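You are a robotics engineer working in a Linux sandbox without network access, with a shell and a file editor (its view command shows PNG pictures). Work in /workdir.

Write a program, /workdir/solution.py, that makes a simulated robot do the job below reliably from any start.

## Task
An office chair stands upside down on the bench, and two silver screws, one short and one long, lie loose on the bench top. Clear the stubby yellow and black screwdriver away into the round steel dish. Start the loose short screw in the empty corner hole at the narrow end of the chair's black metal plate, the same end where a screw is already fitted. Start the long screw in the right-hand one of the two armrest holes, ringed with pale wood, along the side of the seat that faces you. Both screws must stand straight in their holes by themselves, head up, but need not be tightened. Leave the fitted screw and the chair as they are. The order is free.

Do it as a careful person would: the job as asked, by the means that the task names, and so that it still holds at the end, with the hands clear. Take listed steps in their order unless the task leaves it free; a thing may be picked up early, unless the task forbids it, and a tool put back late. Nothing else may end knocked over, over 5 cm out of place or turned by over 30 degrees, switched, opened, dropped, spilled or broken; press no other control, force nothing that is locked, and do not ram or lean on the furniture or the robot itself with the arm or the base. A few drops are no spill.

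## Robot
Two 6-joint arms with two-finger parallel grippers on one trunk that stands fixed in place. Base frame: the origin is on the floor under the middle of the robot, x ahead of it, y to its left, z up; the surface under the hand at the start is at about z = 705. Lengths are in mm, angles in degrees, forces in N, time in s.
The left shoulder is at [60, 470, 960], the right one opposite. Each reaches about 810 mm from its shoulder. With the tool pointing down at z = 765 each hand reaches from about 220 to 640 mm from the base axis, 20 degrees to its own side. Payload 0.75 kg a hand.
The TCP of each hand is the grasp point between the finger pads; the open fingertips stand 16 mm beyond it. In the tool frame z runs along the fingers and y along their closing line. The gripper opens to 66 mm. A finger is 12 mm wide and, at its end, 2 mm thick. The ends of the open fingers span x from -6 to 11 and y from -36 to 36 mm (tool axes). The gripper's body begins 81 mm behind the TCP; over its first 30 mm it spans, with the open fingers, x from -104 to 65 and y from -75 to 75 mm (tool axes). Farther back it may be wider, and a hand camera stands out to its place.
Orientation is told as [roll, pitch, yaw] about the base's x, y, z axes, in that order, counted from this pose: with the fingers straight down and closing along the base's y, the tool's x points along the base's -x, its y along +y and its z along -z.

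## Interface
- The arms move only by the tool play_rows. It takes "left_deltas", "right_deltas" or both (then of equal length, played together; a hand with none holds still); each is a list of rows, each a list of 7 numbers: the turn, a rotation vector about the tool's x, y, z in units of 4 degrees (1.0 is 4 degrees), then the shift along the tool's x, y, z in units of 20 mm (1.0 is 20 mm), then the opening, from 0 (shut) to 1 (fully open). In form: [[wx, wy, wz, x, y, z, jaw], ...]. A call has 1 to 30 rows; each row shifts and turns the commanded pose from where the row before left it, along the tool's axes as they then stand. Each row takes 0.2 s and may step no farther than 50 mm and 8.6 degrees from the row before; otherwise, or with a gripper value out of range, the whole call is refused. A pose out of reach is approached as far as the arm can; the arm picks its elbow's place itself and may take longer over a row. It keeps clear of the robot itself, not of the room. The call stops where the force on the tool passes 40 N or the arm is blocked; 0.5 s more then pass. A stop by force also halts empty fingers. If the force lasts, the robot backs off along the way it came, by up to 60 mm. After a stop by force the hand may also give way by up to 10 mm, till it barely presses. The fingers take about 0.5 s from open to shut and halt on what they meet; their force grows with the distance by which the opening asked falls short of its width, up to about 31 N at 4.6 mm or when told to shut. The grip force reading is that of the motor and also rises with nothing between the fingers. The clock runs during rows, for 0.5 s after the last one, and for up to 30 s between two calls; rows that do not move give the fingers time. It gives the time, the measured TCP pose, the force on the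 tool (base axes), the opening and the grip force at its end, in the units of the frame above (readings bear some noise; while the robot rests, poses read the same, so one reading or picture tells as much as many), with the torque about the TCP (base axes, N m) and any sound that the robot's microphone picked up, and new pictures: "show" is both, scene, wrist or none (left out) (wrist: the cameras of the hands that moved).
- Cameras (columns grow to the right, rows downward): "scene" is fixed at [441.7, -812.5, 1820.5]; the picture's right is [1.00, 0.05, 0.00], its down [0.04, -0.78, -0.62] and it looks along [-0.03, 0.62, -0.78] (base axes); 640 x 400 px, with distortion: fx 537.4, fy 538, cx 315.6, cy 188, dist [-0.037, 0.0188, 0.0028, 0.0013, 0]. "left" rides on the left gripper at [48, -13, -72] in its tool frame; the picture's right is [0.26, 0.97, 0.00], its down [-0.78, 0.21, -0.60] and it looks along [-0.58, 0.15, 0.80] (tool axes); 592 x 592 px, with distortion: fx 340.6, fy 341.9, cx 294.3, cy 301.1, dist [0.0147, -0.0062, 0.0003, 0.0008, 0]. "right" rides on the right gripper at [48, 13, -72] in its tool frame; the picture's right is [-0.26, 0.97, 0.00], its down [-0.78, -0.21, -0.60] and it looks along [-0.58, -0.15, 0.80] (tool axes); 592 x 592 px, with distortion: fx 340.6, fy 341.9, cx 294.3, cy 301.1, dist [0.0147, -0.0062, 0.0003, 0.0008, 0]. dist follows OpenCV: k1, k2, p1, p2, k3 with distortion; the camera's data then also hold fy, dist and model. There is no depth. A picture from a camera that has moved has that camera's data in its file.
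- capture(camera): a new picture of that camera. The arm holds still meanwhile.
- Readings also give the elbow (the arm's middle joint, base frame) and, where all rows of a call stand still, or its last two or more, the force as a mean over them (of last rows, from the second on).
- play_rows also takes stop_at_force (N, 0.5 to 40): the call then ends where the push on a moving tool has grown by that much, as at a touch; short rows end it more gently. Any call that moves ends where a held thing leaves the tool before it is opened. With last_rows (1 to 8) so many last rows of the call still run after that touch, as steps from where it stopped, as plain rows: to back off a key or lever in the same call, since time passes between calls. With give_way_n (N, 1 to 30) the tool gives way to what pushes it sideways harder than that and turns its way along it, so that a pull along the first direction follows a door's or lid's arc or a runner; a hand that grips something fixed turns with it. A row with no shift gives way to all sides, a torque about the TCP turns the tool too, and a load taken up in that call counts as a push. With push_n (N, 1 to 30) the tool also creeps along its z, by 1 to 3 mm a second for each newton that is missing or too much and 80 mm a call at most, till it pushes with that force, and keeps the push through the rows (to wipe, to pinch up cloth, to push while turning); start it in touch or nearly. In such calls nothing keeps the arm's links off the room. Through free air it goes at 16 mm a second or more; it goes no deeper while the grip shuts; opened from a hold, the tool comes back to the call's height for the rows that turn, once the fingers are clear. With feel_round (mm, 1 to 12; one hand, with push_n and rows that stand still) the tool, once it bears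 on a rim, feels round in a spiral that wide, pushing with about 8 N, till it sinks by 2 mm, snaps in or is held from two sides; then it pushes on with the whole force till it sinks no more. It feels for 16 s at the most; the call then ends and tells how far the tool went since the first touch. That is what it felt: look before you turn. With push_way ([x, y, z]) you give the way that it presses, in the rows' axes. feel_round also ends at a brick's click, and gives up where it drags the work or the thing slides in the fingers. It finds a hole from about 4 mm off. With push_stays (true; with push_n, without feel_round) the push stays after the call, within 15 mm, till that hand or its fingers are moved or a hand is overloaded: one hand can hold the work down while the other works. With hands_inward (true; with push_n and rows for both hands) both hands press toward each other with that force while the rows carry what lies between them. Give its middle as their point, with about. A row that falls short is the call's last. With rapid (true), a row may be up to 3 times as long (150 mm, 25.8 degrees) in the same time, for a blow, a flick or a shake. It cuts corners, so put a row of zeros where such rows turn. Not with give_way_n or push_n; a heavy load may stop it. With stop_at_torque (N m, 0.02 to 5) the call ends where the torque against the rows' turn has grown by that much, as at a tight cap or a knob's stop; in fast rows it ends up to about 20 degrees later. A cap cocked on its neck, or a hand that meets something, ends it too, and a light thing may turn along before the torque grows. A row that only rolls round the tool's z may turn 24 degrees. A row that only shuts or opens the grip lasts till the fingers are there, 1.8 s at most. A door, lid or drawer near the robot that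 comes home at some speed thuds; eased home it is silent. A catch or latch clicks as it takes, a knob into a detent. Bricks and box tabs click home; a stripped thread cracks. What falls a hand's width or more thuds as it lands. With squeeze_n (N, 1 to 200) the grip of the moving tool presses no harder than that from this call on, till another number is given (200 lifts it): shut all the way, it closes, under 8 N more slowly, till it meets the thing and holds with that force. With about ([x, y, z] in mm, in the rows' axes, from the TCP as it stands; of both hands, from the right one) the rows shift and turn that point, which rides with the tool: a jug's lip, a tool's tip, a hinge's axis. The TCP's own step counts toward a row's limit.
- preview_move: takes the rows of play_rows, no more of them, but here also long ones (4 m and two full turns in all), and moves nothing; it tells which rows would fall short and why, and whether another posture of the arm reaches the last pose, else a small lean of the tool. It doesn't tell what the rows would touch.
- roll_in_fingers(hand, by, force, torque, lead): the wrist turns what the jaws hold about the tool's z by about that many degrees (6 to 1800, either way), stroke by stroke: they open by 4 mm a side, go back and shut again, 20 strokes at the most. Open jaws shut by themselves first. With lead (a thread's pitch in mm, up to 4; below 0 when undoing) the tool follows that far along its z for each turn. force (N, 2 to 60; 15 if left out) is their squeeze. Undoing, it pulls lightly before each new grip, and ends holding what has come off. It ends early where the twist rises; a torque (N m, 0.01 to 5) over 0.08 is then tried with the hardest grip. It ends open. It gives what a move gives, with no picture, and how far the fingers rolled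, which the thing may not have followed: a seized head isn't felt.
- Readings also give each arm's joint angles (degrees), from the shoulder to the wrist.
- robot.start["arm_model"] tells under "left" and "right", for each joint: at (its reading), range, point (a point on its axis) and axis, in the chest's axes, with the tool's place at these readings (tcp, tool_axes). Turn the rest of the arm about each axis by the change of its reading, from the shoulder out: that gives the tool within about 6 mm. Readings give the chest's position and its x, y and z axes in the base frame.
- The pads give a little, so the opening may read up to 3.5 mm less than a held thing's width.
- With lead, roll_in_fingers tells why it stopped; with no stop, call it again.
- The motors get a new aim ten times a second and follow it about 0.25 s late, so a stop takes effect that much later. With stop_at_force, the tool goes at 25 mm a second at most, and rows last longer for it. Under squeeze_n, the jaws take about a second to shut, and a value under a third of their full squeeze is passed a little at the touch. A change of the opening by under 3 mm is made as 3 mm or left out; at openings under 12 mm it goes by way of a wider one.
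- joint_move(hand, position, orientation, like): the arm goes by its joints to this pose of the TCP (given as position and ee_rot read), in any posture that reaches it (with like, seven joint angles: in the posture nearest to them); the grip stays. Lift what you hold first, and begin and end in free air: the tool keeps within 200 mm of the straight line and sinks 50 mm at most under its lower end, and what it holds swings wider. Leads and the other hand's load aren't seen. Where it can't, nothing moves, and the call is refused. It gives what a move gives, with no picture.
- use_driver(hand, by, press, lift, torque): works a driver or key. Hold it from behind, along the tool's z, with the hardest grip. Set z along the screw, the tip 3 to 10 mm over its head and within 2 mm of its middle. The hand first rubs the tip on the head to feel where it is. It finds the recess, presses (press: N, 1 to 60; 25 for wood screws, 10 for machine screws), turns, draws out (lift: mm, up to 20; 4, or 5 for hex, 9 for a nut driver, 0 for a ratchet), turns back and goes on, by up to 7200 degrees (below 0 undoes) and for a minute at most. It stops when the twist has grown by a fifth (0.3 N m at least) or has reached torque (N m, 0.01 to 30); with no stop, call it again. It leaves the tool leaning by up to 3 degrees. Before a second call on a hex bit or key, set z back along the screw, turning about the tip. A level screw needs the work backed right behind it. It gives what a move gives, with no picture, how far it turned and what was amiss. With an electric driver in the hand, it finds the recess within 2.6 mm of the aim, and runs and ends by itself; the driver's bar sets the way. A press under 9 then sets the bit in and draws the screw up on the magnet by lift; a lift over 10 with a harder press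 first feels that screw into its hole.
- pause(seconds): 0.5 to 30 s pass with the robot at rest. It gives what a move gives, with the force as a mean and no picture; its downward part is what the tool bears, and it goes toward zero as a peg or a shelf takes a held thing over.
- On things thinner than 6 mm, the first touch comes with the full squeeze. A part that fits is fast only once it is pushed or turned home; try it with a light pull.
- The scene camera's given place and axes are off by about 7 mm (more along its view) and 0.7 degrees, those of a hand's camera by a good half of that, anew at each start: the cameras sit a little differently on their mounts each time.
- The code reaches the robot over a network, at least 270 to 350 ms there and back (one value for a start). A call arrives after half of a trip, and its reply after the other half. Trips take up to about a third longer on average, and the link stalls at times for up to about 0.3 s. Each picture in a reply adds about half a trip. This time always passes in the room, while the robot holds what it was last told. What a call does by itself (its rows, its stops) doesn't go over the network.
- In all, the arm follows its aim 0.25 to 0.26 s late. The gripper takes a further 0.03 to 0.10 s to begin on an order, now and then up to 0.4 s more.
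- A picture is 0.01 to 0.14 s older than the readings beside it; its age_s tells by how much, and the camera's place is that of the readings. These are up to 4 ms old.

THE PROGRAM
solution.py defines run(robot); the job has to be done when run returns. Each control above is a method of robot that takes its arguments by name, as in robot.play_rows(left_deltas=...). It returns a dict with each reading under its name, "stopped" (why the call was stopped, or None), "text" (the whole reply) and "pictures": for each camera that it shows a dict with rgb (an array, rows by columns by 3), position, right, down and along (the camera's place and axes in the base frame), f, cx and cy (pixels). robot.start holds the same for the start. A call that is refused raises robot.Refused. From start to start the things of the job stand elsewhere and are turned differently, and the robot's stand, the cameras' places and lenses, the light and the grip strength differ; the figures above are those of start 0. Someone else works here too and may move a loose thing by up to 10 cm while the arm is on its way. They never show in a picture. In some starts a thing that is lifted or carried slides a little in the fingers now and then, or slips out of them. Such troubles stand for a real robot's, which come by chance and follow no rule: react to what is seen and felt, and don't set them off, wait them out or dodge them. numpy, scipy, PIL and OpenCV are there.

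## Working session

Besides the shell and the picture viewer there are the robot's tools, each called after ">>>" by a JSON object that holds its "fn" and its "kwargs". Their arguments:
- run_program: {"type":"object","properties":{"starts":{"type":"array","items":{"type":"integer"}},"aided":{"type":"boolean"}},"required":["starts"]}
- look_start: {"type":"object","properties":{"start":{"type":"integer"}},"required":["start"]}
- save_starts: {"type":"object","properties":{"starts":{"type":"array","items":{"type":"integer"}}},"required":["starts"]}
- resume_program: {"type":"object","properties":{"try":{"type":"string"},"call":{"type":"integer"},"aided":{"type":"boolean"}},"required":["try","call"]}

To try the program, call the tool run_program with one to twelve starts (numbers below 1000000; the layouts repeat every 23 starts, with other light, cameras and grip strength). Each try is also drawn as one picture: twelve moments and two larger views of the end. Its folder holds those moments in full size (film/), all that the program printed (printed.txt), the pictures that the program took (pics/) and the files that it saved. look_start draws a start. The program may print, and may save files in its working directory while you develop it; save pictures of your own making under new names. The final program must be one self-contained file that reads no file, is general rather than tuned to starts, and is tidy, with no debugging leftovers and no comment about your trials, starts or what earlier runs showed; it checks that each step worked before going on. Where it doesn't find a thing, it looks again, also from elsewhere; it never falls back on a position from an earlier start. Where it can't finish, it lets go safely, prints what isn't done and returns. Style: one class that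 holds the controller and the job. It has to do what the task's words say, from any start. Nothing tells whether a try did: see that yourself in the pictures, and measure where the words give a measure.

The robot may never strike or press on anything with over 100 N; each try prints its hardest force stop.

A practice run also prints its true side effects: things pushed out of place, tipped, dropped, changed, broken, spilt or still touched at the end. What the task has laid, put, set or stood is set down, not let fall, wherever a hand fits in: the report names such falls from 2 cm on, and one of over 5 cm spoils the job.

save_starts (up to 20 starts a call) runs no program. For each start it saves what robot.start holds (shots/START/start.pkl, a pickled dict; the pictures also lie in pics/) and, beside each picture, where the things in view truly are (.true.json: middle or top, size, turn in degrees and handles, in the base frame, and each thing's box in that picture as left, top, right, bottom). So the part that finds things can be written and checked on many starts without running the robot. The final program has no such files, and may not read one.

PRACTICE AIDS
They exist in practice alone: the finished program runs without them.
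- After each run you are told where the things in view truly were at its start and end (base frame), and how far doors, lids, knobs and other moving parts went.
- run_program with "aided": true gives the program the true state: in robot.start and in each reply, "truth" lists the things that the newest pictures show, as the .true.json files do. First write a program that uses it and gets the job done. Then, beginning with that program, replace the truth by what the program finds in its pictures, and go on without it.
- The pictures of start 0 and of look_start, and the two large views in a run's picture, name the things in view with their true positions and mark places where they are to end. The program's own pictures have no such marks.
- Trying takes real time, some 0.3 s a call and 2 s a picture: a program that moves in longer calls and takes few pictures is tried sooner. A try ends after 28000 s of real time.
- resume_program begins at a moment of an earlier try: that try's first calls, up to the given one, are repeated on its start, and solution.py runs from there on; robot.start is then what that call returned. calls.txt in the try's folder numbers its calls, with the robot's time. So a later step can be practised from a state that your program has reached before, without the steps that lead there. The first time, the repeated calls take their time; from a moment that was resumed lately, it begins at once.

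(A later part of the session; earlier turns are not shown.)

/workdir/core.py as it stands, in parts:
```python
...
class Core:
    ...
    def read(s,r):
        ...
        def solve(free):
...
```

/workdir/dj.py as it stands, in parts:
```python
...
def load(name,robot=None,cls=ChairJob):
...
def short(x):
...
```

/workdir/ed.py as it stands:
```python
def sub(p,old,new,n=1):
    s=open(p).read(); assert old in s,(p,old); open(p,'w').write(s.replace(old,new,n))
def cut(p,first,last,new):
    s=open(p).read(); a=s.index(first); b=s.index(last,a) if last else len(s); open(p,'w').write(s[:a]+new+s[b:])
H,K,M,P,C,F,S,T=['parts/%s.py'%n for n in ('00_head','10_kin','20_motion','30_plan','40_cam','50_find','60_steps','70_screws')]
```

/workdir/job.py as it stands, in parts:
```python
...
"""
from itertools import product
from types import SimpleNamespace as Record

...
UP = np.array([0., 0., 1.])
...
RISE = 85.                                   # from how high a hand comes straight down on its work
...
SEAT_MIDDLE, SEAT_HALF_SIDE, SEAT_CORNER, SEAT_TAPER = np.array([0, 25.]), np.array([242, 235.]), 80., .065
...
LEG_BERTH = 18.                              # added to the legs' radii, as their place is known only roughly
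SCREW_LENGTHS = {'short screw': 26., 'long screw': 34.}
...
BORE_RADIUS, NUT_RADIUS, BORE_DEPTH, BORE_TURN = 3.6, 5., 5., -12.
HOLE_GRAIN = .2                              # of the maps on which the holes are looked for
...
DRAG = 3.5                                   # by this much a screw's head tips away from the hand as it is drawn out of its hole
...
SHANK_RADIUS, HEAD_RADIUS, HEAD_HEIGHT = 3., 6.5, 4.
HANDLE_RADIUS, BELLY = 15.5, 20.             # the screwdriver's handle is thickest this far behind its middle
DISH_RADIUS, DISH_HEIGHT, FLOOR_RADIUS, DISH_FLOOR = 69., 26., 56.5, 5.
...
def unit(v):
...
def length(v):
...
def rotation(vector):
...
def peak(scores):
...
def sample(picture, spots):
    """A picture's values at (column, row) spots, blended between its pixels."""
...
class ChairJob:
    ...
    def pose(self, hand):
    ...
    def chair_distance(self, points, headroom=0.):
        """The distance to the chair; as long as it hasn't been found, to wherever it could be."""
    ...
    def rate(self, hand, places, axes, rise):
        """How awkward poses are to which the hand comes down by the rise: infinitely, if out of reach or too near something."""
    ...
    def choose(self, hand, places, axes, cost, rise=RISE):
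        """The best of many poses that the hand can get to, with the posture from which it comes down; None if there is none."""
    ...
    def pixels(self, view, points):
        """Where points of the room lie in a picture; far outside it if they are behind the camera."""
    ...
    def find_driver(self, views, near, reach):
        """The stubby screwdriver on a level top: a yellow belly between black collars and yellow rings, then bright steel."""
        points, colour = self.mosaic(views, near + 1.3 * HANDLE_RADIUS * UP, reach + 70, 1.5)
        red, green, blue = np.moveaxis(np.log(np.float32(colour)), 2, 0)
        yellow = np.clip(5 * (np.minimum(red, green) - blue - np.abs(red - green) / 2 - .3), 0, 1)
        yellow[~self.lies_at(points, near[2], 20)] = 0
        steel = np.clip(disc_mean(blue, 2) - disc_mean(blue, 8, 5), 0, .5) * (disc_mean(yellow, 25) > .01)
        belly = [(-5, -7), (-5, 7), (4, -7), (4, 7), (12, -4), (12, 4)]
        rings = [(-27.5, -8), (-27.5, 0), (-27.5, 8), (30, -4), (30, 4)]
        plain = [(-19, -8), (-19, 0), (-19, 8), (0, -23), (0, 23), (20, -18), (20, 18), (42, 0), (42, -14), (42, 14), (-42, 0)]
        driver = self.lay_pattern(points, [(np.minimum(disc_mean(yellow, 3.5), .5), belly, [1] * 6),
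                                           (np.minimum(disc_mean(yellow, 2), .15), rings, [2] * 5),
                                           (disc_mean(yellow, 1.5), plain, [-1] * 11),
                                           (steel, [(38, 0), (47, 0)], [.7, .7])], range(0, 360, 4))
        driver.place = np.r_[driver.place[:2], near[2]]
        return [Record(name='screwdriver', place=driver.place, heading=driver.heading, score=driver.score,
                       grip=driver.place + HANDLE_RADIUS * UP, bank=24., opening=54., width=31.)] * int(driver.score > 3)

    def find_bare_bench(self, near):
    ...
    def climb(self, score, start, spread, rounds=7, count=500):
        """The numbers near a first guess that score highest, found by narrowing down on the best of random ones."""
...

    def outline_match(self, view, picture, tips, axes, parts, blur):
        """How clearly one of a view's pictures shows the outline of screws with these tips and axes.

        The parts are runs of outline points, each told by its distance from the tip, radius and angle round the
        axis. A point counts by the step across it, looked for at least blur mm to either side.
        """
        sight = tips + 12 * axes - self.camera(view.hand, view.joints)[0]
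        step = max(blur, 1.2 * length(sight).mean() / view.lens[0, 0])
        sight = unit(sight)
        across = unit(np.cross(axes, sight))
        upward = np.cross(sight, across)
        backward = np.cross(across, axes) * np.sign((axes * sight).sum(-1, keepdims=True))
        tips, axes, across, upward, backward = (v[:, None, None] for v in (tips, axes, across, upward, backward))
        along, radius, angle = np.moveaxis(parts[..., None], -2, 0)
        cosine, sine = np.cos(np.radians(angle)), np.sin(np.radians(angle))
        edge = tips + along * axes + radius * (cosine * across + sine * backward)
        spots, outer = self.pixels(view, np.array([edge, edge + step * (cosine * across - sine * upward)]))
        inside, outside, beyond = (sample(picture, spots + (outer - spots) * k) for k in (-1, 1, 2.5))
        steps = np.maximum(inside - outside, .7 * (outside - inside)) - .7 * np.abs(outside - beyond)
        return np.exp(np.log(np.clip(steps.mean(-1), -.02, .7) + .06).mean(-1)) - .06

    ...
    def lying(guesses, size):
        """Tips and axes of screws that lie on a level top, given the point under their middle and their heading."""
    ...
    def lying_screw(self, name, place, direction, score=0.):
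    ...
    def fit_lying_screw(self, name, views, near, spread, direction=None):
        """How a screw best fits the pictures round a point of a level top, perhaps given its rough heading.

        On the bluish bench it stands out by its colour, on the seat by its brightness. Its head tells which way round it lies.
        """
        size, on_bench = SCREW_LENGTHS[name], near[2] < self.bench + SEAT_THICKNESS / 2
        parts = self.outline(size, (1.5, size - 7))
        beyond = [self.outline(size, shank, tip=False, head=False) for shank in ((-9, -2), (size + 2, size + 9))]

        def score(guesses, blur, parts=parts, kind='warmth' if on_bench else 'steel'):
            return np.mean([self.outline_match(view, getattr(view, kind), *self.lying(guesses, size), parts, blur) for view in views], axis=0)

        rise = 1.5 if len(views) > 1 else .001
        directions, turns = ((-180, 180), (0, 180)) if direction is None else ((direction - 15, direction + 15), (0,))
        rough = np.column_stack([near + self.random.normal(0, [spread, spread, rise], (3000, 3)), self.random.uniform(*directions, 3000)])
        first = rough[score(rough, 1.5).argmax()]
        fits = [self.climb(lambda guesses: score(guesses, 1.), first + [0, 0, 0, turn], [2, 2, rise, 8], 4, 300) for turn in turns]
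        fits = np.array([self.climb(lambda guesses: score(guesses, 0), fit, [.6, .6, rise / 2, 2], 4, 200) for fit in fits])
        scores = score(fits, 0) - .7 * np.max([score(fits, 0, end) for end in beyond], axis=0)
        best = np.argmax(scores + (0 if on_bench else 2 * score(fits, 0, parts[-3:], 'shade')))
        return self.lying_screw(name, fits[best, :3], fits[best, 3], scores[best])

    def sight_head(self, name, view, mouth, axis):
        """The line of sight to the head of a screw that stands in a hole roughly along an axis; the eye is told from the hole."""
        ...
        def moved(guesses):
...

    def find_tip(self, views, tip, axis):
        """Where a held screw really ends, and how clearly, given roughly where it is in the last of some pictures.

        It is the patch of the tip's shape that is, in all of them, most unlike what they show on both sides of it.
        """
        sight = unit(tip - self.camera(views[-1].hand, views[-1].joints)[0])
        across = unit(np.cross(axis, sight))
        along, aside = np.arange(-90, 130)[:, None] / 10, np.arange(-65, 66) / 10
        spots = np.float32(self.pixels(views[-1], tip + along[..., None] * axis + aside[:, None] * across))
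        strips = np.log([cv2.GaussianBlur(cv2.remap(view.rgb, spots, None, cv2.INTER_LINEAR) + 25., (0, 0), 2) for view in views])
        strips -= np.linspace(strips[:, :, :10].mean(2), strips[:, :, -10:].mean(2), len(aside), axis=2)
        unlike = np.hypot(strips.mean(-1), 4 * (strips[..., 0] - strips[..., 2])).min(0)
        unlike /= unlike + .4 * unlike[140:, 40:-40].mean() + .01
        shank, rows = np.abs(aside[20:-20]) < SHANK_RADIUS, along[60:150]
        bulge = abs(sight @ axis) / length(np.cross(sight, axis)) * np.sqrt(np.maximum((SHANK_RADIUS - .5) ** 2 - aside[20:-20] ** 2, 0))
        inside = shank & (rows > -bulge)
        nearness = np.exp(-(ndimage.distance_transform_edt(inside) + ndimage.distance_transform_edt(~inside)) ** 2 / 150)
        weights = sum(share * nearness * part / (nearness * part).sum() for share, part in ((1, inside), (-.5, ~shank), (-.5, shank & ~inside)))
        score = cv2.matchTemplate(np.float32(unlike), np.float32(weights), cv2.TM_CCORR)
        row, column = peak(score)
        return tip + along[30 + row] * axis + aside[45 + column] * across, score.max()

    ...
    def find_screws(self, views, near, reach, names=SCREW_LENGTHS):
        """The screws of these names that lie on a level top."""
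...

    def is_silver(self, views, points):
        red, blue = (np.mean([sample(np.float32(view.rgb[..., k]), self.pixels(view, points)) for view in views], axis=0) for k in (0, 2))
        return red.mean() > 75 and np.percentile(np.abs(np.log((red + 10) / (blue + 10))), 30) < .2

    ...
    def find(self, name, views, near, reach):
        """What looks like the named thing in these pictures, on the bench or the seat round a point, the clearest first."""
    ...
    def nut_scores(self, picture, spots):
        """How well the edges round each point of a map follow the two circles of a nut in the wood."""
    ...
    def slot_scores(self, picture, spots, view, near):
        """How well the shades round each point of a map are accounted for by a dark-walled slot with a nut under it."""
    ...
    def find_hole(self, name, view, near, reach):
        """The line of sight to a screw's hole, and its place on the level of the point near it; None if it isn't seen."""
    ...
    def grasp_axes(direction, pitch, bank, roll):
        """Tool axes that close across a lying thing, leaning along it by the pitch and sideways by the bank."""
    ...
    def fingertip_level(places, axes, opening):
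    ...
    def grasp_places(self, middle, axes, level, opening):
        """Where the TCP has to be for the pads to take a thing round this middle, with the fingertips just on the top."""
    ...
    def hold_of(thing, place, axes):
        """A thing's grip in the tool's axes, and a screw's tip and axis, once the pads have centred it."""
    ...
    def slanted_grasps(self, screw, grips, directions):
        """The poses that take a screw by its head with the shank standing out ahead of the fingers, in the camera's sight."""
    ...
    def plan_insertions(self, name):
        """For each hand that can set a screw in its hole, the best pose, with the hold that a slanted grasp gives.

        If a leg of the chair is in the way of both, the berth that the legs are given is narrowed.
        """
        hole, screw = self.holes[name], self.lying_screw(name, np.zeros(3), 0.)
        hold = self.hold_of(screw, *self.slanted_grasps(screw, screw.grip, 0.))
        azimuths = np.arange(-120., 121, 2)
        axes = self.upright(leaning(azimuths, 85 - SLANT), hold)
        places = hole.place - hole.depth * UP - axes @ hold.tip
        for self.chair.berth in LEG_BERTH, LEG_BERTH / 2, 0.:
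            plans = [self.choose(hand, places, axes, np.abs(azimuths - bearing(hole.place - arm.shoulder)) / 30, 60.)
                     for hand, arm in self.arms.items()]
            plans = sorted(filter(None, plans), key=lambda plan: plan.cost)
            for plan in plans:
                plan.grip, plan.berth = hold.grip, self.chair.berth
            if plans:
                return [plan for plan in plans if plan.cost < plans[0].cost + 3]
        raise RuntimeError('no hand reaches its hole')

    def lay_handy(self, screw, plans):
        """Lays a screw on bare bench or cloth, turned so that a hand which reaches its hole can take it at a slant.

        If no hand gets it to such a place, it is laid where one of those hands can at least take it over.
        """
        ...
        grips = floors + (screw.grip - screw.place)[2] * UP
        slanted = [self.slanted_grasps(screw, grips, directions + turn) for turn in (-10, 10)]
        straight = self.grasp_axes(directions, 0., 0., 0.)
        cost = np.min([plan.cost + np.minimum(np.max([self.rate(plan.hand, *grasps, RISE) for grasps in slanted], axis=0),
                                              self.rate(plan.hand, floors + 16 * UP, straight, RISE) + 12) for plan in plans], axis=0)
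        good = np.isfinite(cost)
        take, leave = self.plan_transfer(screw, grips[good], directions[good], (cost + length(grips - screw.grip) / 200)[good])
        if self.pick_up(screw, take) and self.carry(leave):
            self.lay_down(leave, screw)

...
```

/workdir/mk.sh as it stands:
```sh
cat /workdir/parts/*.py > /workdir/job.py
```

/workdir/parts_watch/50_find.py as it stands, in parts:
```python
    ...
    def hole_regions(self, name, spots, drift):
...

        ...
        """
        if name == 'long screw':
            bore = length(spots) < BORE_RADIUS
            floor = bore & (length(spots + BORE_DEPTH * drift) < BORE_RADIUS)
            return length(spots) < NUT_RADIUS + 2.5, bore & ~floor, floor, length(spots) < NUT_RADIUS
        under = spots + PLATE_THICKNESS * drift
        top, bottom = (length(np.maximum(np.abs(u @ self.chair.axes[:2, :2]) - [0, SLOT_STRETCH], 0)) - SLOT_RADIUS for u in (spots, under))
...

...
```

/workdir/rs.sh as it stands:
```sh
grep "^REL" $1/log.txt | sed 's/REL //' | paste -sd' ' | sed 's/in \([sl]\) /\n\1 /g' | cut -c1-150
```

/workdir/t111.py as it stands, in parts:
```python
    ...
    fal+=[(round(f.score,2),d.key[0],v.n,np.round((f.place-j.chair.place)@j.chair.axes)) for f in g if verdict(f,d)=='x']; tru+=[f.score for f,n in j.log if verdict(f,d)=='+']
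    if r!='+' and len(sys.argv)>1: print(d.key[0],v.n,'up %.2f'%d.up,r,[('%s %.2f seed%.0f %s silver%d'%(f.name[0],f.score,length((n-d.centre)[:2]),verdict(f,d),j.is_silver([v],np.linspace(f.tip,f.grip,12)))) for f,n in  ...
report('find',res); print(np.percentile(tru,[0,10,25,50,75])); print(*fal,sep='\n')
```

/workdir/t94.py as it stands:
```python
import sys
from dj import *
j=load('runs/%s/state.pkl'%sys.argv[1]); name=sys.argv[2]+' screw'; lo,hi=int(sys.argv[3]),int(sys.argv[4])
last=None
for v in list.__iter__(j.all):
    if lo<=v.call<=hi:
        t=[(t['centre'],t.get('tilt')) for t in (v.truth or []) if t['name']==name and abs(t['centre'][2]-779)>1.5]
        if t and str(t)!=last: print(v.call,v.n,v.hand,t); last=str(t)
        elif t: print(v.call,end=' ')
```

>>> {"fn": "resume_program", "kwargs": {"try": "064_start95", "call": 559, "aided": true}}

```text
start 95: the program ran to its end; ended at 1894 s after 491 calls; force stops 0; side effects: none; picture: runs/065_start95/film.png
truly, at the start (base frame, mm): stubby screwdriver middle [515.0, -56.0, 801.0], turned -17.0 degrees; screw dish middle [274.0, -54.0, 718.0], turned -87.0 degrees; short screw middle [364.0, 169.0, 710.0], turned 0.0 degrees; near left plate hole top [641.0, 80.0, 780.0], turned -102.0 degrees; long screw middle [335.0, 86.0, 710.0], turned -90.0 degrees; near right armrest hole top [510.0, -65.0, 780.0], turned -102.0 degrees; castor middle [399.0, -2.0, 1167.0], turned -102.0 degrees; castor socket middle [567.0, -296.0, 1135.0], turned to 0.0 degrees (shut 0.0, open 360.0); castor middle [645.0, 251.0, 1167.0], turned -102.0 degrees; gas lift middle [700.0, -27.0, 1061.0], slid to -0.0 (shut -100.0, open 0.0); five-star base middle [700.0, -27.0, 1120.0],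 turned to -0.0 degrees (shut 0.0, open 360.0); tension knob middle [700.0, -101.0, 852.0], turned to 360.0 degrees (shut 0.0, open 1440.0); tilt housing middle [700.0, -34.0, 840.0], turned to -0.0 degrees (shut 0.0, open 12.0); tilt mechanism middle [700.0, -21.0, 803.0], turned -90.0 degrees
truly, at the end (base frame, mm): stubby screwdriver middle [263.0, -55.0, 726.0], turned -147.0 degrees; screw dish middle [274.0, -54.0, 718.0], turned -87.0 degrees; short screw middle [640.0, 81.0, 793.0], turned 113.0 degrees; near left plate hole top [641.0, 80.0, 780.0], turned -102.0 degrees; long screw middle [509.0, -67.0, 797.0], turned -122.0 degrees; near right armrest hole top [510.0, -65.0, 780.0], turned -102.0 degrees; tilt housing middle [700.0, -34.0, 840.0], turned to -0.0 degrees (shut 0.0, open 12.0); tension knob middle [700.0, -101.0, 852.0], turned to 360.0 degrees (shut 0.0, open 1440.0); tilt mechanism middle [700.0, -21.0, 803.0], turned -90.0 degrees; castor middle [399.0, -2.0, 1167.0], turned -102.0 degrees; chair seat middle [718.0, -13.0, 745.0], turned -102.0 degrees; gas lift middle [700.0, -27.0, 1061.0], slid to -0.2 (shut -100.0, open 0.0); five-star base middle [700.0, -27.0, 1120.0], turned to -0.0 degrees (shut 0.0, open 360.0); short screw middle [759.0, 80.0, 779.0], turned -82.0 degrees; castor socket middle [568.0, -296.0, 1135.0], turned to 0.0 degrees (shut 0.0, open 360.0); height lever middle [797.0, -2.0, 845.0], turned to -0.0 degrees (shut 0.0, open 12.0)
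truly, parts that move: castor socket turns from 0 (shut) to 360 (open) degrees: 0 at the start, 0 to 0 on the way, 0 at the end; gas lift slides from -100 (shut) to 0 (open) mm: -0 at the start, -0.2 to -0 on the way, -0.2 at the end; five-star base turns from 0 (shut) to 360 (open) degrees: -0 at the start, -0 to -0 on the way, -0 at the end; tension knob turns from 0 (shut) to 1440 (open) degrees: 360 at the start, 360 to 360 on the way, 360 at the end; tilt housing turns from 0 (shut) to 12 (open) degrees: -0 at the start, -0 to -0 on the way, -0 at the end; height lever turns from 0 (shut) to 12 (open) degrees: -0 at the start, -0 to -0 on the way, -0 at the end
890 s
```

```bash
cd /workdir; sh ov.sh runs/065_start95; sh rs.sh runs/065_start95; python3 t94.py 065_start95 long 0 2000 | cut -c1-120 | tail -32
```

```text
[long @559] seeNONE/t82[514,-79,789] pickNONE@619 seeNONE/t82[514,-79,789] handy pick pick IN(3)@822-909 see15/t15 out IN(2)@965-1030 see7/t7

l [0.3,0.2,29.4] t2 z799 floor [0.9,0.8,27.] t2 z797 seen [11.6,9.3] t15 
l [-0.3,0.4,28.8] t1 z799 floor [1.,1.1,26.4] t3 z797 seen [0.8,6.7] t7
561 0 right [([514.0, -79.0, 789.0], 82)]
564 566 568 571 575 597 616 621 624 626 628 631 635 660 684 702 723 747 784 19 right [([344.0, -164.0, 710.0], 84)]
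787 793 817 824 23 right [([510.0, -61.0, 831.0], 1)]
826 24 right [([509.0, -65.0, 818.0], 0)]
828 25 right [([511.0, -62.0, 813.0], 1)]
856 26 right [([513.0, -65.0, 826.0], 1)]
858 27 right [([511.0, -63.0, 820.0], 1)]
860 28 right [([515.0, -65.0, 811.0], 1)]
882 29 right [([512.0, -67.0, 826.0], 1)]
884 30 right [([512.0, -64.0, 820.0], 2)]
886 31 right [([514.0, -63.0, 811.0], 2)]
910 32 right [([510.0, -65.0, 799.0], 2)]
922 33 right [([509.0, -66.0, 797.0], 2)]
928 34 right [([507.0, -67.0, 796.0], 15)]
931 933 967 37 right [([515.0, -64.0, 838.0], 1)]
969 38 right [([513.0, -66.0, 825.0], 1)]
971 39 right [([515.0, -64.0, 817.0], 1)]
1007 40 right [([511.0, -65.0, 827.0], 1)]
1009 41 right [([512.0, -65.0, 818.0], 1)]
1011 42 right [([512.0, -65.0, 809.0], 1)]
1031 43 right [([510.0, -66.0, 799.0], 1)]
1039 44 right [([509.0, -66.0, 797.0], 3)]
1045 45 right [([509.0, -67.0, 797.0], 7)]
1048 1050 
```

```bash
cd /workdir; awk '/@5[67]/{f=1} f{print} /@787/{exit}' runs/065_start95/log.txt | grep -v "come_down\|sight_head\|find_dish\|find\[dish" | cut -c1-190 | head -60
```

```text
  inspect = None @566 21s
TRUTH [('long screw', [514.0, -79.0, 789.0], 82)]
    plan_insertions = [{hand=right place=[498.9,-63.7,818.7] cost=1.02 entry=[52.3,35.2,87.5,-64.8,32.9,89.5] grip=[2.4,-0.,11.3] berth=18.00}, {hand=left place=[499.4,-59.1,818.7] cost=1.54
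    >locate dish @566
    locate = {name=dish place=[270.,-54.,705.] score=0.61} @568 6s
    >locate long screw @568
      find[long screw, [<view right 4>]] = [{name=long screw place=[510.,-78.3,785.] heading=103.44 score=0.21 tip=[506.1,-61.9,788.] axis=[0.23,-0.97,0.11] grip=[513.5,-92.8,791.6]}, {name=
    locate = {name=long screw place=[510.,-78.3,785.] heading=103.44 score=0.21 tip=[506.1,-61.9,788.] axis=[0.23,-0.97,0.11] grip=[513.5,-92.8,791.6]} @571 11s
    >pick_up  @571
      set_jaws[30.00] = 30.00 @573 1s
        see_again = {name=long screw place=[507.6,-78.,785.] heading=114.59 score=0.11 tip=[500.6,-62.6,788.] axis=[0.41,-0.9,0.11] grip=[513.8,-91.5,791.6]} @575 1s
          sink[[517.3,-99.1,799.7]] = [517.4,-99.,799.2] @596 23s
        see_again = {name=long screw place=[505.1,-75.,784.4] heading=107.52 score=0.12 tip=[500.,-58.9,787.5] axis=[0.3,-0.95,0.11] grip=[509.5,-89.2,791.]} @597 3s
          sink[[512.1,-97.1,799.1]] = [512.,-96.6,799.] @615 21s
        see_again = None @616 3s
      straddle = None @616 57s
      set_jaws[30.00] = 29.20 @617 4s
      set_jaws[66.00] = 66.00 @619 1s
    pick_up = None @619 71s
  take_screw = [{hand=right place=[498.9,-63.7,818.7] cost=1.02 entry=[52.3,35.2,87.5,-64.8,32.9,89.5] grip=[2.4,-0.,11.3] berth=18.00}, None] @619 87s
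  >inspect long screw @619
  inspect = None @626 23s
TRUTH [('long screw', [514.0, -79.0, 789.0], 82)]
    plan_insertions = [{hand=right place=[498.9,-63.7,818.7] cost=1.02 entry=[52.3,35.2,87.5,-64.8,32.9,89.5] grip=[2.4,-0.,11.3] berth=18.00}, {hand=left place=[499.4,-59.1,818.7] cost=1.54
    >locate dish @626
    locate = {name=dish place=[270.,-54.,705.] score=0.62} @628 5s
    >locate long screw @628
      find[long screw, [<view right 12>]] = [{name=long screw place=[510.3,-78.9,785.] heading=102.31 score=0.21 tip=[506.7,-62.4,788.] axis=[0.21,-0.97,0.11] grip=[513.4,-93.4,791.6]}, {nam
    locate = {name=long screw place=[510.3,-78.9,785.] heading=102.31 score=0.21 tip=[506.7,-62.4,788.] axis=[0.21,-0.97,0.11] grip=[513.4,-93.4,791.6]} @631 12s
    >lay_handy  @631
      plan_transfer = [{hand=right place=[511.6,-97.4,804.2] cost=3.57 entry=[41.5,44.5,54.6,-6.2,70.5,120.8]}, {hand=right place=[346.9,-183.4,724.5] cost=5.11 entry=[45.,24.9,106.4,0.,48.7
      >pick_up  @631
        set_jaws[30.00] = 30.00 @633 1s
          see_again = {name=long screw place=[510.6,-78.3,785.] heading=100.91 score=0.21 tip=[507.4,-61.7,788.] axis=[0.19,-0.98,0.11] grip=[513.5,-92.9,791.6]} @635 1s
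            sink[[511.5,-96.9,804.2]] = [511.2,-96.5,803.3] @659 32s
          see_again = {name=long screw place=[511.5,-78.8,784.1] heading=106.83 score=0.17 tip=[506.6,-62.7,787.1] axis=[0.29,-0.95,0.11] grip=[515.8,-93.1,790.7]} @660 3s
            sink[[514.2,-97.2,803.3]] = [515.3,-97.7,803.3] @683 33s
          see_again = {name=long screw place=[510.8,-78.4,784.1] heading=99.59 score=0.16 tip=[508.,-61.7,787.1] axis=[0.17,-0.98,0.11] grip=[513.3,-93.1,790.7]} @684 3s
            sink[[511.2,-97.,803.3]] = [511.6,-97.3,803.3] @701 25s
          see_again = {name=long screw place=[510.6,-78.8,784.2] heading=110.27 score=0.13 tip=[504.7,-63.,787.2] axis=[0.34,-0.93,0.11] grip=[515.8,-92.8,790.8]} @702 3s
            sink[[514.5,-97.,803.3]] = [515.1,-95.8,803.2] @722 24s
          see_again = {name=long screw place=[510.7,-78.6,784.] heading=104.20 score=0.15 tip=[506.6,-62.2,787.] axis=[0.24,-0.96,0.11] grip=[514.4,-93.,790.6]} @723 3s
            sink[[512.7,-97.1,803.2]] = [513.3,-96.6,803.5] @746 28s
          see_again = {name=long screw place=[511.9,-78.8,784.2] heading=107.06 score=0.16 tip=[507.,-62.7,787.3] axis=[0.29,-0.95,0.11] grip=[516.3,-93.1,790.8]} @747 3s
        straddle = {name=long screw place=[511.9,-78.8,784.2] heading=107.06 score=0.16 tip=[507.,-62.7,787.3] axis=[0.29,-0.95,0.11] grip=[516.3,-93.1,790.8]} @747 173s
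        set_jaws[0] = 11.40 @748 4s
      pick_up = {name=long screw grip=[2.8,0.,13.] measured=False axis=[-1.,0.,-0.09] tip=[34.6,0.,16.]} @750 188s
      carry = True @752 7s
          sink[[346.9,-183.4,724.5]] = [346.6,-183.7,722.2] @779 38s
        set_jaws[25.30] = 25.30 @780 3s
        set_jaws[66.00] = 65.40 @782 1s
      lay_down = None @782 48s
    lay_handy = None @782 246s
    >locate dish @782
    locate = {name=dish place=[272.,-54.,705.] score=0.61} @784 5s
    >locate long screw @784
      find[long screw, [<view right 20>]] = [{name=long screw place=[342.2,-164.9,705.] heading=101.15 score=0.23 tip=[338.9,-148.3,708.] axis=[0.19,-0.97,0.11] grip=[345.1,-179.5,711.6]}] @
```

```bash
cd /workdir; awk 'length>128 {print FILENAME":"FNR": "length": "$0}' parts/*.py; python3 -m pyflakes job.py 2>&1 | head; python3 - <<'E'
import re
s=open('/workdir/job.py').read()
for n in set(re.findall(r'\b[A-Z][A-Z_]{2,}\b',s.split('class ChairJob')[0]))|set(re.findall(r'def (\w+)',s)):
    if len(re.findall(r'\b%s\b'%n,s))<2: print('unused',n)
E
```

```text
parts/00_head.py:33: 129: FINGER = np.array([[-2, 0, 16], [9, 0, 16], [-2, 2, 16], [9, 2, 16], [-10, 0, -60], [29, 0, -50], [30, 36, -50], [-10, 36, -60]])
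parts/00_head.py:60: 129: DRAG = 3.5                                   # by this much a screw's head tips away from the hand as it is drawn out of its hole
parts/30_plan.py:40: 131:         beside = length(np.maximum(np.abs(flat) + flat[..., 1:] * [SEAT_TAPER, 0] - SEAT_HALF_SIDE + SEAT_CORNER, 0)) - SEAT_CORNER
parts/50_find.py:61: 129:         return [Record(name='dish', place=points[peak(score)] - DISH_FLOOR * UP, score=score.max())] * int(score.max() > clarity)
parts/50_find.py:156: 142:             return np.mean([self.outline_match(view, getattr(view, kind), *self.lying(guesses, size), parts, blur) for view in views], axis=0)
parts/50_find.py:160: 138:         rough = np.column_stack([near + self.random.normal(0, [spread, spread, rise], (3000, 3)), self.random.uniform(*directions, 3000)])
parts/50_find.py:162: 131:         fits = [self.climb(lambda guesses: score(guesses, 1.), first + [0, 0, 0, turn], [2, 2, rise, 8], 4, 300) for turn in turns]
parts/50_find.py:169: 130:         """The line of sight to the head of a screw that stands in a hole roughly along an axis; the eye is told from the hole."""
parts/50_find.py:179: 143:         rough = self.climb(lambda guesses: self.outline_match(view, view.shade, *moved(guesses), parts, .8), np.zeros(3), [2, 2.5, 8], 4, 1000)
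parts/50_find.py:180: 133:         fit = self.climb(lambda guesses: self.outline_match(view, view.shade, *moved(guesses), parts, 0), rough, [.5, .7, 2], 5, 300)
parts/50_find.py:183: 135:                       normal=unit(np.cross(axis[0], tip[0] - eye)), score=self.outline_match(view, view.shade, tip, axis, parts, 0)[0])
parts/50_find.py:194: 130:         strips = np.log([cv2.GaussianBlur(cv2.remap(view.rgb, spots, None, cv2.INTER_LINEAR) + 25., (0, 0), 2) for view in views])
parts/50_find.py:199: 137:         bulge = abs(sight @ axis) / length(np.cross(sight, axis)) * np.sqrt(np.maximum((SHANK_RADIUS - .5) ** 2 - aside[20:-20] ** 2, 0))
parts/50_find.py:202: 144:         weights = sum(share * nearness * part / (nearness * part).sum() for share, part in ((1, inside), (-.5, ~shank), (-.5, shank & ~inside)))
parts/50_find.py:249: 142:                 screws += [best] * int(best.score > (.12 if on_bench else .1) and self.is_silver(close, np.linspace(best.tip, best.grip, 12)))
parts/50_find.py:253: 138:         red, blue = (np.mean([sample(np.float32(view.rgb[..., k]), self.pixels(view, points)) for view in views], axis=0) for k in (0, 2))
parts/50_find.py:278: 129:         down, across = np.gradient(np.dstack([shades.mean(2), 1.5 * (shades[..., 0] - shades[..., 2])]), HOLE_GRAIN, axis=(0, 1))
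parts/50_find.py:291: 141:         regions = [(top < -.4) & ~inside, np.abs(top) < .4] + [inside & (length(under) < radius) for radius in (99, NUT_RADIUS, BORE_RADIUS)]
parts/50_find.py:308: 132:         score = self.nut_scores(picture, spots) / .38 if name == 'long screw' else self.slot_scores(picture, spots, view, near) / .5
parts/60_steps.py:48: 131:         self.last_seen = dict.fromkeys(('dish', 'screwdriver', *SCREW_LENGTHS), (self.chair.place * [.5, .5, 0] + self.bench * UP))
parts/60_steps.py:116: 136:         return places + axes[..., 2] * (np.maximum(level - self.fingertip_level(places, axes, opening), 0) / axes[..., 2, 2])[..., None]
parts/60_steps.py:126: 135:         for berth, most_pitch, most_skew, stretch in (LEG_BERTH, 36, 0, 1), (LEG_BERTH / 2, 48, 20, 1), (0, 60, 30, 1), (0, 60, 50, 2):
parts/60_steps.py:160: 135:         The touch tells the true level of the top. A screw is looked at again from there, and the fingers are set anew if they are off.
parts/70_screws.py:47: 134:                                               self.rate(plan.hand, floors + 16 * UP, straight, RISE) + 12) for plan in plans], axis=0)
parts/70_screws.py:63: 132:                 take = self.choose(plan.hand, *self.slanted_grasps(screw, screw.grip[None], np.array([screw.heading])), np.zeros(1))
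parts/70_screws.py:177: 142:                 return unit(axis + np.r_[np.linalg.solve(normals.T[:2] @ normals[:, :2] + 2 * np.eye(2), -normals.T[:2] @ normals @ axis), 0])
parts/70_screws.py:193: 140:             hold = self.hold_of(Record(name=name, grip=head, axis=rotation(DRAG * unit(np.cross(UP, axes[:, 2]))) @ axis), *self.pose(hand))
parts/70_screws.py:242: 129:         """Does each part of the job, goes over them all till they are seen to hold with nothing touched, and parks the hands."""
python3.13: No module named pyflakes
unused __init__
```

```bash
cd /workdir; awk 'length>120 && length<=128 {print FILENAME":"FNR": "$0}' parts/*.py | sed 's/parts\/\(..\)[a-z_]*.py/\1/'
```

```text
00:31:                        [-78, 0, -92, 36], [48, 0, -72, 22], [0, 28, -55, 24], [0, -28, -55, 24], [0, 0, -15, 18]], float)
00:64: AIMS = [None, (-.3, 0), (-1, 0), (.3, 0), None, (-.3, 0), (-.3, .6), (-.3, -.6), (-1.5, 0), (1, 0), (-.9, -.5), (.3, .5)]
00:70: OUTLOOKS = [((140, 210, 1240), 50, 10), ((140, 210, 1240), 22, 12), ((140, 210, 1240), -5, 8), ((200, 210, 1120), 20, 10, -40),
00:72: MORE_OUTLOOKS = [((150, 300, 1240), 40, 12), ((150, 130, 1240), 5, 12), ((150, 130, 1240), 65, 12), ((180, 210, 1100), -15, 20)]
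00:162:         self.obstacles = {}                  # upright cylinders to keep clear of, by name: the middle of the top and a radius
00:170:             arm.camera_axes = rotation(rotation_vector(axes.T @ np.c_[picture['right'], picture['down'], picture['along']]))
10:34:             [(span ** 2 - a * a - b * b) / (2 * a * b), wrist[..., 2] / span, (span ** 2 + a * a - b * b) / (2 * a * span)],
20:20:         return [np.r_[turn / count / 4, shift @ axes @ rotation(turn * part / count) / count / 20, self.arms[hand].jaw].tolist()
20:56:         """Moves a point of the tool a little, sideways by the wrist and up or down by the shoulder; the other joints go slack.
20:110:         """Opens or shuts the fingers, with no more than the squeeze; returns the opening at which they have come to rest."""
30:16:         return ((joints > low + 4) & (joints < high - 4)).all(-1) & (np.abs(joints[..., 2] - 103) < 60) & (joints[..., 4] > 12)
30:70:         for first, second in sorted(product(from_start[:30], to_goal[:30]), key=lambda two: self.effort(two[0] - two[1])):
30:110:         """How awkward poses are to which the hand comes down by the rise: infinitely, if out of reach or too near something."""
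30:125:         """The best of many poses that the hand can get to, with the posture from which it comes down; None if there is none."""
40:51:         return cv2.remap(view.rgb, spots, None, cv2.INTER_LINEAR, borderMode=cv2.BORDER_REPLICATE).astype(np.float32), seen > 0
50:22:                                           (.2 - np.clip(np.abs(shade - .1), .2, .8), CLOTH_SPOTS, [.7] * 5)], range(-70, 71))
50:54:         for height, edges in (DISH_HEIGHT, ((DISH_RADIUS - 7, 1), (DISH_RADIUS - 1, -1))), (DISH_FLOOR, ((FLOOR_RADIUS, -1),)):
50:59:             scores.append(sum(cv2.filter2D(slopes[..., k], -1, ring * outward[..., k]) for k in (0, 1)) / np.abs(ring).sum())
50:64:         """The stubby screwdriver on a level top: a yellow belly between black collars and yellow rings, then bright steel."""
50:72:         plain = [(-19, -8), (-19, 0), (-19, 8), (0, -23), (0, 23), (20, -18), (20, 18), (42, 0), (42, -14), (42, 14), (-42, 0)]
50:79:                        grip=driver.place + HANDLE_RADIUS * UP, bank=24., opening=54., width=31.)] * int(driver.score > 3)
50:82:         """Points of the bench with room round them: it looks there as it does round a point that is known to be on it."""
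50:149:         On the bluish bench it stands out by its colour, on the seat by its brightness. Its head tells which way round it lies.
50:163:         fits = np.array([self.climb(lambda guesses: score(guesses, 0), fit, [.6, .6, rise / 2, 2], 4, 200) for fit in fits])
50:201:         nearness = np.exp(-(ndimage.distance_transform_edt(inside) + ndimage.distance_transform_edt(~inside)) ** 2 / 150)
50:257:         """The level of the seat or of the bench, whichever lies under these points; the seat counts as wider by the margin."""
50:264:         """What looks like the named thing in these pictures, on the bench or the seat round a point, the clearest first."""
50:305:         """The line of sight to a screw's hole, and its place on the level of the point near it; None if it isn't seen."""
60:9:         """A picture of a point from as near the wished side, height and distance as one of the hands can get, or None."""
60:10:         azimuths, tilts, rolls, distances = combinations(range(0, 360, 12), range(0, 90, 10), (0, 45, 90, 180, -90, -45),
60:18:             hidden = np.min([self.chair_distance(target - unit(sight) * back) for back in (30, 60, 100, 150)], axis=0) < 3
60:19:             cost = 5 * length(unit(sight) - wish) + np.abs(distances - distance) / 60 + np.abs(rolls) / 360 + 10 * hidden
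60:68:             guesses = [thing.place for thing in self.find(name, self.look_round(outlooks), near, 320)] if outlooks else [near]
60:114:         """Where the TCP has to be for the pads to take a thing round this middle, with the fingertips just on the top."""
60:223:         """Takes the held thing to the posture above a pose; tells whether it got there, and lays it back if it can't."""
70:9:         """The poses that take a screw by its head with the shank standing out ahead of the fingers, in the camera's sight."""
70:46:         cost = np.min([plan.cost + np.minimum(np.max([self.rate(plan.hand, *grasps, RISE) for grasps in slanted], axis=0),
70:49:         take, leave = self.plan_transfer(screw, grips[good], directions[good], (cost + length(grips - screw.grip) / 200)[good])
70:71:         """Brings the screw down upright till its tip is at a spot; returns a picture from there, or None if it isn't seen.
70:154:         self.sink(hand, goal + (SCREW_LENGTHS[hold.name] - HEAD_HEIGHT / 2 - hole.depth + .6) * UP, 0, hold.grip, .5, FINE_STEP)
70:162:         """The axis of the screw that stands in this hole, or None; the looks that found the hole show where its head is."""
70:181:         """Takes a leaning screw by its head and lifts it out of its hole; returns the plan for that hand and the hold."""
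70:256:         print('\n'.join(f'{undone}: {failure}.' for undone, failure in failures.items() if failure) or 'The job is done.')
```

```bash
cd /workdir; cp -r parts parts_v65; cat > e6.py <<'E'
from ed import *
sub(H,"FINGER = np.array([[-2, 0, 16], [9, 0, 16], [-2, 2, 16], [9, 2, 16], [-10, 0, -60],","FINGER = np.array([[-2, 0, 16], [9, 0, 16], [-2, 2, 16], [9, 2, 16],\n                   [-10, 0, -60],")
sub(H,"# by this much a screw's head tips away from the hand as it is drawn out of its hole","# by this much a screw tips away from the hand that draws it out")
sub(P,"""        beside = length(np.maximum(np.abs(flat) + flat[..., 1:] * [SEAT_TAPER, 0] - SEAT_HALF_SIDE + SEAT_CORNER, 0)) - SEAT_CORNER
""","""        beyond = np.abs(flat) + flat[..., 1:] * [SEAT_TAPER, 0] - SEAT_HALF_SIDE
        beside = length(np.maximum(beyond + SEAT_CORNER, 0)) - SEAT_CORNER
""")
sub(F,"""        return [Record(name='dish', place=points[peak(score)] - DISH_FLOOR * UP, score=score.max())] * int(score.max() > clarity)
""","""        dish = Record(name='dish', place=points[peak(score)] - DISH_FLOOR * UP, score=score.max())
        return [dish] if dish.score > clarity else []
""")
sub(F,"""        driver.place = np.r_[driver.place[:2], near[2]]
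        return [Record(name='screwdriver', place=driver.place, heading=driver.heading, score=driver.score,
                       grip=driver.place + HANDLE_RADIUS * UP, bank=24., opening=54., width=31.)] * int(driver.score > 3)
""","""        if driver.score <= 3:
            return []
        place = np.r_[driver.place[:2], near[2]]
        return [Record(name='screwdriver', place=place, heading=driver.heading, score=driver.score,
                       grip=place + HANDLE_RADIUS * UP, bank=24., opening=54., width=2 * HANDLE_RADIUS)]
""")
cut(F,"        def score(guesses, blur, parts=parts, kind=","        scores = score(fits, 0) - .7",'''        def score(guesses, blur=0., parts=parts, kind='warmth' if on_bench else 'steel'):
            tips, axes = self.lying(guesses, size)
            return np.mean([self.outline_match(view, kind, tips, axes, parts, blur) for view in views], axis=0)

        rise = 1.5 if len(views) > 1 else .001
        directions, turns = ((-180, 180), (0, 180)) if direction is None else ((direction - 15, direction + 15), (0,))
        rough = np.c_[self.random.normal(near, [spread, spread, rise], (3000, 3)), self.random.uniform(*directions, 3000)]
        first = rough[score(rough, 1.5).argmax()]
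        fits = [self.climb(partial(score, blur=1.), first + [0, 0, 0, turn], [2, 2, rise, 8], 4, 300) for turn in turns]
        fits = np.array([self.climb(score, fit, [.6, .6, rise / 2, 2], 4, 200) for fit in fits])
''')
sub(F,"scores = score(fits, 0) - .7","scores = score(fits) - .7")
sub(H,"from itertools import product\n","from functools import partial\nfrom itertools import product\n")
sub(F,"def outline_match(self, view, picture, tips, axes, parts, blur):","def outline_match(self, view, kind, tips, axes, parts, blur):")
sub(F,"How clearly one of a view's pictures shows","How clearly a view's picture of this kind (shade, warmth or steel) shows")
sub(F,"inside, outside, beyond = (sample(picture, spots","inside, outside, beyond = (sample(getattr(view, kind), spots")
sub(F,"The line of sight to the head of a screw that stands in a hole roughly along an axis; the eye is told from the hole.","The line of sight, told from the hole, to the head of a screw that stands in it roughly along an axis.")
cut(F,"        rough = self.climb(lambda guesses: self.outline_match(view, view.shade","\n    def find_tip(",'''        def score(guesses, blur=0.):
            return self.outline_match(view, 'shade', *moved(guesses), parts, blur)

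        rough = self.climb(partial(score, blur=.8), np.zeros(3), [2, 2.5, 8], 4, 1000)
        fit = self.climb(score, rough, [.5, .7, 2], 5, 300)
        tip, axis = moved(fit)
        return Record(eye=eye - mouth, way=unit(tip + axis * (size - HEAD_HEIGHT / 2) - eye),
                      normal=unit(np.cross(axis, tip - eye)), score=score(fit[None])[0])
''')
sub(F,"""        strips = np.log([cv2.GaussianBlur(cv2.remap(view.rgb, spots, None, cv2.INTER_LINEAR) + 25., (0, 0), 2) for view in views])
""","""        strips = [cv2.remap(view.rgb, spots, None, cv2.INTER_LINEAR) for view in views]
        strips = np.log([cv2.GaussianBlur(strip + 25., (0, 0), 2) for strip in strips])
""")
sub(F,"""        bulge = abs(sight @ axis) / length(np.cross(sight, axis)) * np.sqrt(np.maximum((SHANK_RADIUS - .5) ** 2 - aside[20:-20] ** 2, 0))
        inside = shank & (rows > -bulge)
""","""        bulge = np.sqrt(np.maximum((SHANK_RADIUS - .5) ** 2 - aside[20:-20] ** 2, 0))
        inside = shank & (rows > -bulge * abs(sight @ axis) / length(np.cross(sight, axis)))
""")
sub(F,"""        weights = sum(share * nearness * part / (nearness * part).sum() for share, part in ((1, inside), (-.5, ~shank), (-.5, shank & ~inside)))
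""","""        weights = sum(share * nearness * part / (nearness * part).sum()
                      for share, part in ((1, inside), (-.5, ~shank), (-.5, shank & ~inside)))
""")
sub(F,"""                screws += [best] * int(best.score > (.12 if on_bench else .1) and self.is_silver(close, np.linspace(best.tip, best.grip, 12)))
""","""                if best.score > (.12 if on_bench else .1) and self.is_silver(close, best):
                    screws.append(best)
""")
cut(F,"    def is_silver(","        return red.mean()",'''    def is_silver(self, views, screw):
        points = np.linspace(screw.tip, screw.grip, 12)
        red, blue = np.mean([[sample(np.float32(view.rgb[..., k]), self.pixels(view, points)) for k in (0, 2)]
                             for view in views], axis=0)
''')
sub(F,"""        down, across = np.gradient(np.dstack([shades.mean(2), 1.5 * (shades[..., 0] - shades[..., 2])]), HOLE_GRAIN, axis=(0, 1))
""","""        shades = np.dstack([shades.mean(2), 1.5 * (shades[..., 0] - shades[..., 2])])
        down, across = np.gradient(shades, HOLE_GRAIN, axis=(0, 1))
""")
sub(F,"""np.abs(top) < .4] + [inside & (length(under) < radius) for radius in (99, NUT_RADIUS, BORE_RADIUS)]
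""","""np.abs(top) < .4, inside]
        regions += [inside & (length(under) < radius) for radius in (NUT_RADIUS, BORE_RADIUS)]
""")
sub(F,"""        score = self.nut_scores(picture, spots) / .38 if name == 'long screw' else self.slot_scores(picture, spots, view, near) / .5
""","""        if name == 'long screw':
            score = self.nut_scores(picture, spots) / .38
        else:
            score = self.slot_scores(picture, spots, view, near) / .5
""")
sub(S,"""        self.last_seen = dict.fromkeys(('dish', 'screwdriver', *SCREW_LENGTHS), (self.chair.place * [.5, .5, 0] + self.bench * UP))
""","""        before_chair = np.r_[self.chair.place[:2] / 2, self.bench]
        self.last_seen = dict.fromkeys(('dish', 'screwdriver', *SCREW_LENGTHS), before_chair)
""")
sub(S,"""        return places + axes[..., 2] * (np.maximum(level - self.fingertip_level(places, axes, opening), 0) / axes[..., 2, 2])[..., None]
""","""        too_deep = np.maximum(level - self.fingertip_level(places, axes, opening), 0)
        return places + axes[..., 2] * (too_deep / axes[..., 2, 2])[..., None]
""")
sub(S,"""        for berth, most_pitch, most_skew, stretch in (LEG_BERTH, 36, 0, 1), (LEG_BERTH / 2, 48, 20, 1), (0, 60, 30, 1), (0, 60, 50, 2):
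""","""        liberties = (LEG_BERTH, 36, 0, 1), (LEG_BERTH / 2, 48, 20, 1), (0, 60, 30, 1), (0, 60, 50, 2)
        for berth, most_pitch, most_skew, stretch in liberties:
""")
sub(S,"""        The touch tells the true level of the top. A screw is looked at again from there, and the fingers are set anew if they are off.
""","""        The touch tells the true level of the top. A screw is looked at again from there, and the fingers are set
        anew if they are off.
""")
cut(T,"        slanted = [self.slanted_grasps(screw, grips, directions + turn)","        good = np.isfinite(cost)",'''        slanted = [self.slanted_grasps(screw, grips, directions + turn) for turn in (-10, 10)]
        straight = floors + 16 * UP, self.grasp_axes(directions, 0., 0., 0.)
        cost = np.full(len(grips), np.inf)
        for plan in plans:
            at_a_slant = np.max([self.rate(plan.hand, *grasps, RISE) for grasps in slanted], axis=0)
            cost = np.minimum(cost, plan.cost + np.minimum(at_a_slant, self.rate(plan.hand, *straight, RISE) + 12))
''')
sub(T,"""            for plan in plans:
                take = self.choose(plan.hand, *self.slanted_grasps(screw, screw.grip[None], np.array([screw.heading])), np.zeros(1))
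""","""            grasp = self.slanted_grasps(screw, screw.grip[None], np.array([screw.heading]))
            for plan in plans:
                take = self.choose(plan.hand, *grasp, np.zeros(1))
""")
sub(T,"""                return unit(axis + np.r_[np.linalg.solve(normals.T[:2] @ normals[:, :2] + 2 * np.eye(2), -normals.T[:2] @ normals @ axis), 0])
""","""                slope = np.linalg.solve(normals.T[:2] @ normals[:, :2] + 2 * np.eye(2), -normals.T[:2] @ normals @ axis)
                return unit(axis + np.r_[slope, 0])
""")
sub(T,'''"""The axis of the screw that stands in this hole, or None; the looks that found the hole show where its head is."""''','''"""The axis of the screw that stands in this hole, or None.

        The looks that found the hole are taken again. They show where its head is, and the slope of its shank refines that.
        """''')
sub(T,"""            hold = self.hold_of(Record(name=name, grip=head, axis=rotation(DRAG * unit(np.cross(UP, axes[:, 2]))) @ axis), *self.pose(hand))
""","""            drawn = rotation(DRAG * unit(np.cross(UP, axes[:, 2]))) @ axis
            hold = self.hold_of(Record(name=name, grip=head, axis=drawn), *self.pose(hand))
""")
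sub(T,"Does each part of the job, goes over them all till they are seen to hold with nothing touched, and parks the hands.","Goes over the parts of the job till all are seen to hold with nothing touched, and parks the hands.")
E
python3 e6.py; sh mk.sh; awk 'length>128' job.py; sed -i 's/j.is_silver(\[v\],np.linspace(f.tip,f.grip,12))/j.is_silver([v],f)/' t111.py; python3 t111.py | head -2; cat > t114.py <<'E'
from dj import *
import importlib.util,glob
open('old_job.py','w').write('\n'.join(open(p).read() for p in sorted(glob.glob('parts_v65/*.py'))))
import old_job
j=load('runs/064_start95/state.pkl'); o=load('runs/064_start95/state.pkl',cls=old_job.ChairJob)
for k in (j,o):
    k.random=np.random.default_rng(1); h=k.holes['short screw']
    print(short(k.sight_head('short screw',k.all[105],h.looks[0].place,UP)))
    print(k.find_tip([k.all[n] for n in (51,52,53)],np.array([509,-65,791.]),UP))
    print(short(k.find_hole('long screw',k.all[53],np.array([507,-62,782.]),10)), short(k.find_hole('short screw',k.all[30],h.place,20)))
    print(short(k.find('screwdriver',[k.all[97]],np.array([267,-72,705.]),130)),short(k.find('dish',[k.all[96]],np.zeros(3),130)))
    print(short(k.find_screws(k.views,np.array([420,0,705.]),450)))
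    print(k.chair_distance(np.array([[450,0,790.],[480,-200,800]])), short(k.grasp_places(np.array([300,0,712.]),k.grasp_axes(10.,34.,10.,180.),705,30)))
    plans=k.plan_insertions('long screw'); k.pick_up=lambda t,take: print(short(take)); k.lay_handy(k.lying_screw('long screw',np.array([335,86,705.]),90.),plans)
E
python3 t114.py | cut -c1-250
```

```text
        """How clearly a view's picture of this kind (shade, warmth or steel) shows the outline of screws with these tips and axes.
find                   65/69  +++ + ++ F+++ +xx +++++++++.++++ +++++ +++++++ + ++ ++++++++ +++++++++++++++++++
[0.09 0.12 0.16 0.2  0.24]
{way=[0.57,0.65,-0.5] normal=[-0.77,0.64,-0.05] score=0.17}
(array([509.1 , -64.72, 791.8 ]), np.float32(0.463465))
{way=[0.77,-0.27,-0.58] place=[506.4,-62.4,782.] score=2.00} {way=[0.51,-0.59,-0.63] place=[637.3,83.5,783.6] score=1.42}
[{name=screwdriver place=[268.5,-73.5,705.] heading=296 score=4.00 grip=[268.5,-73.5,720.5]}] [{name=dish place=[272.,-56.,705.] score=0.59}]
[]
[ 5.03 15.  ] [290.5,-3.5,722.4]
{hand=left place=[335.,67.6,721.] cost=1.50 entry=[55.6,37.7,83.5,-0.,58.8,-34.4]}
{way=[0.57,0.65,-0.5] normal=[-0.77,0.64,-0.05] score=0.19}
(array([509.1 , -64.72, 791.8 ]), np.float32(0.463465))
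{way=[0.77,-0.27,-0.58] place=[506.4,-62.4,782.] score=2.00} {way=[0.51,-0.59,-0.63] place=[637.3,83.5,783.6] score=1.42}
[{name=screwdriver place=[268.5,-73.5,705.] heading=296 score=4.00 grip=[268.5,-73.5,720.5]}] [{name=dish place=[272.,-56.,705.] score=0.59}]
[]
[ 5.03 15.  ] [290.5,-3.5,722.4]
{hand=left place=[335.,67.6,721.] cost=1.50 entry=[55.6,37.7,83.5,-0.,58.8,-34.4]}
```

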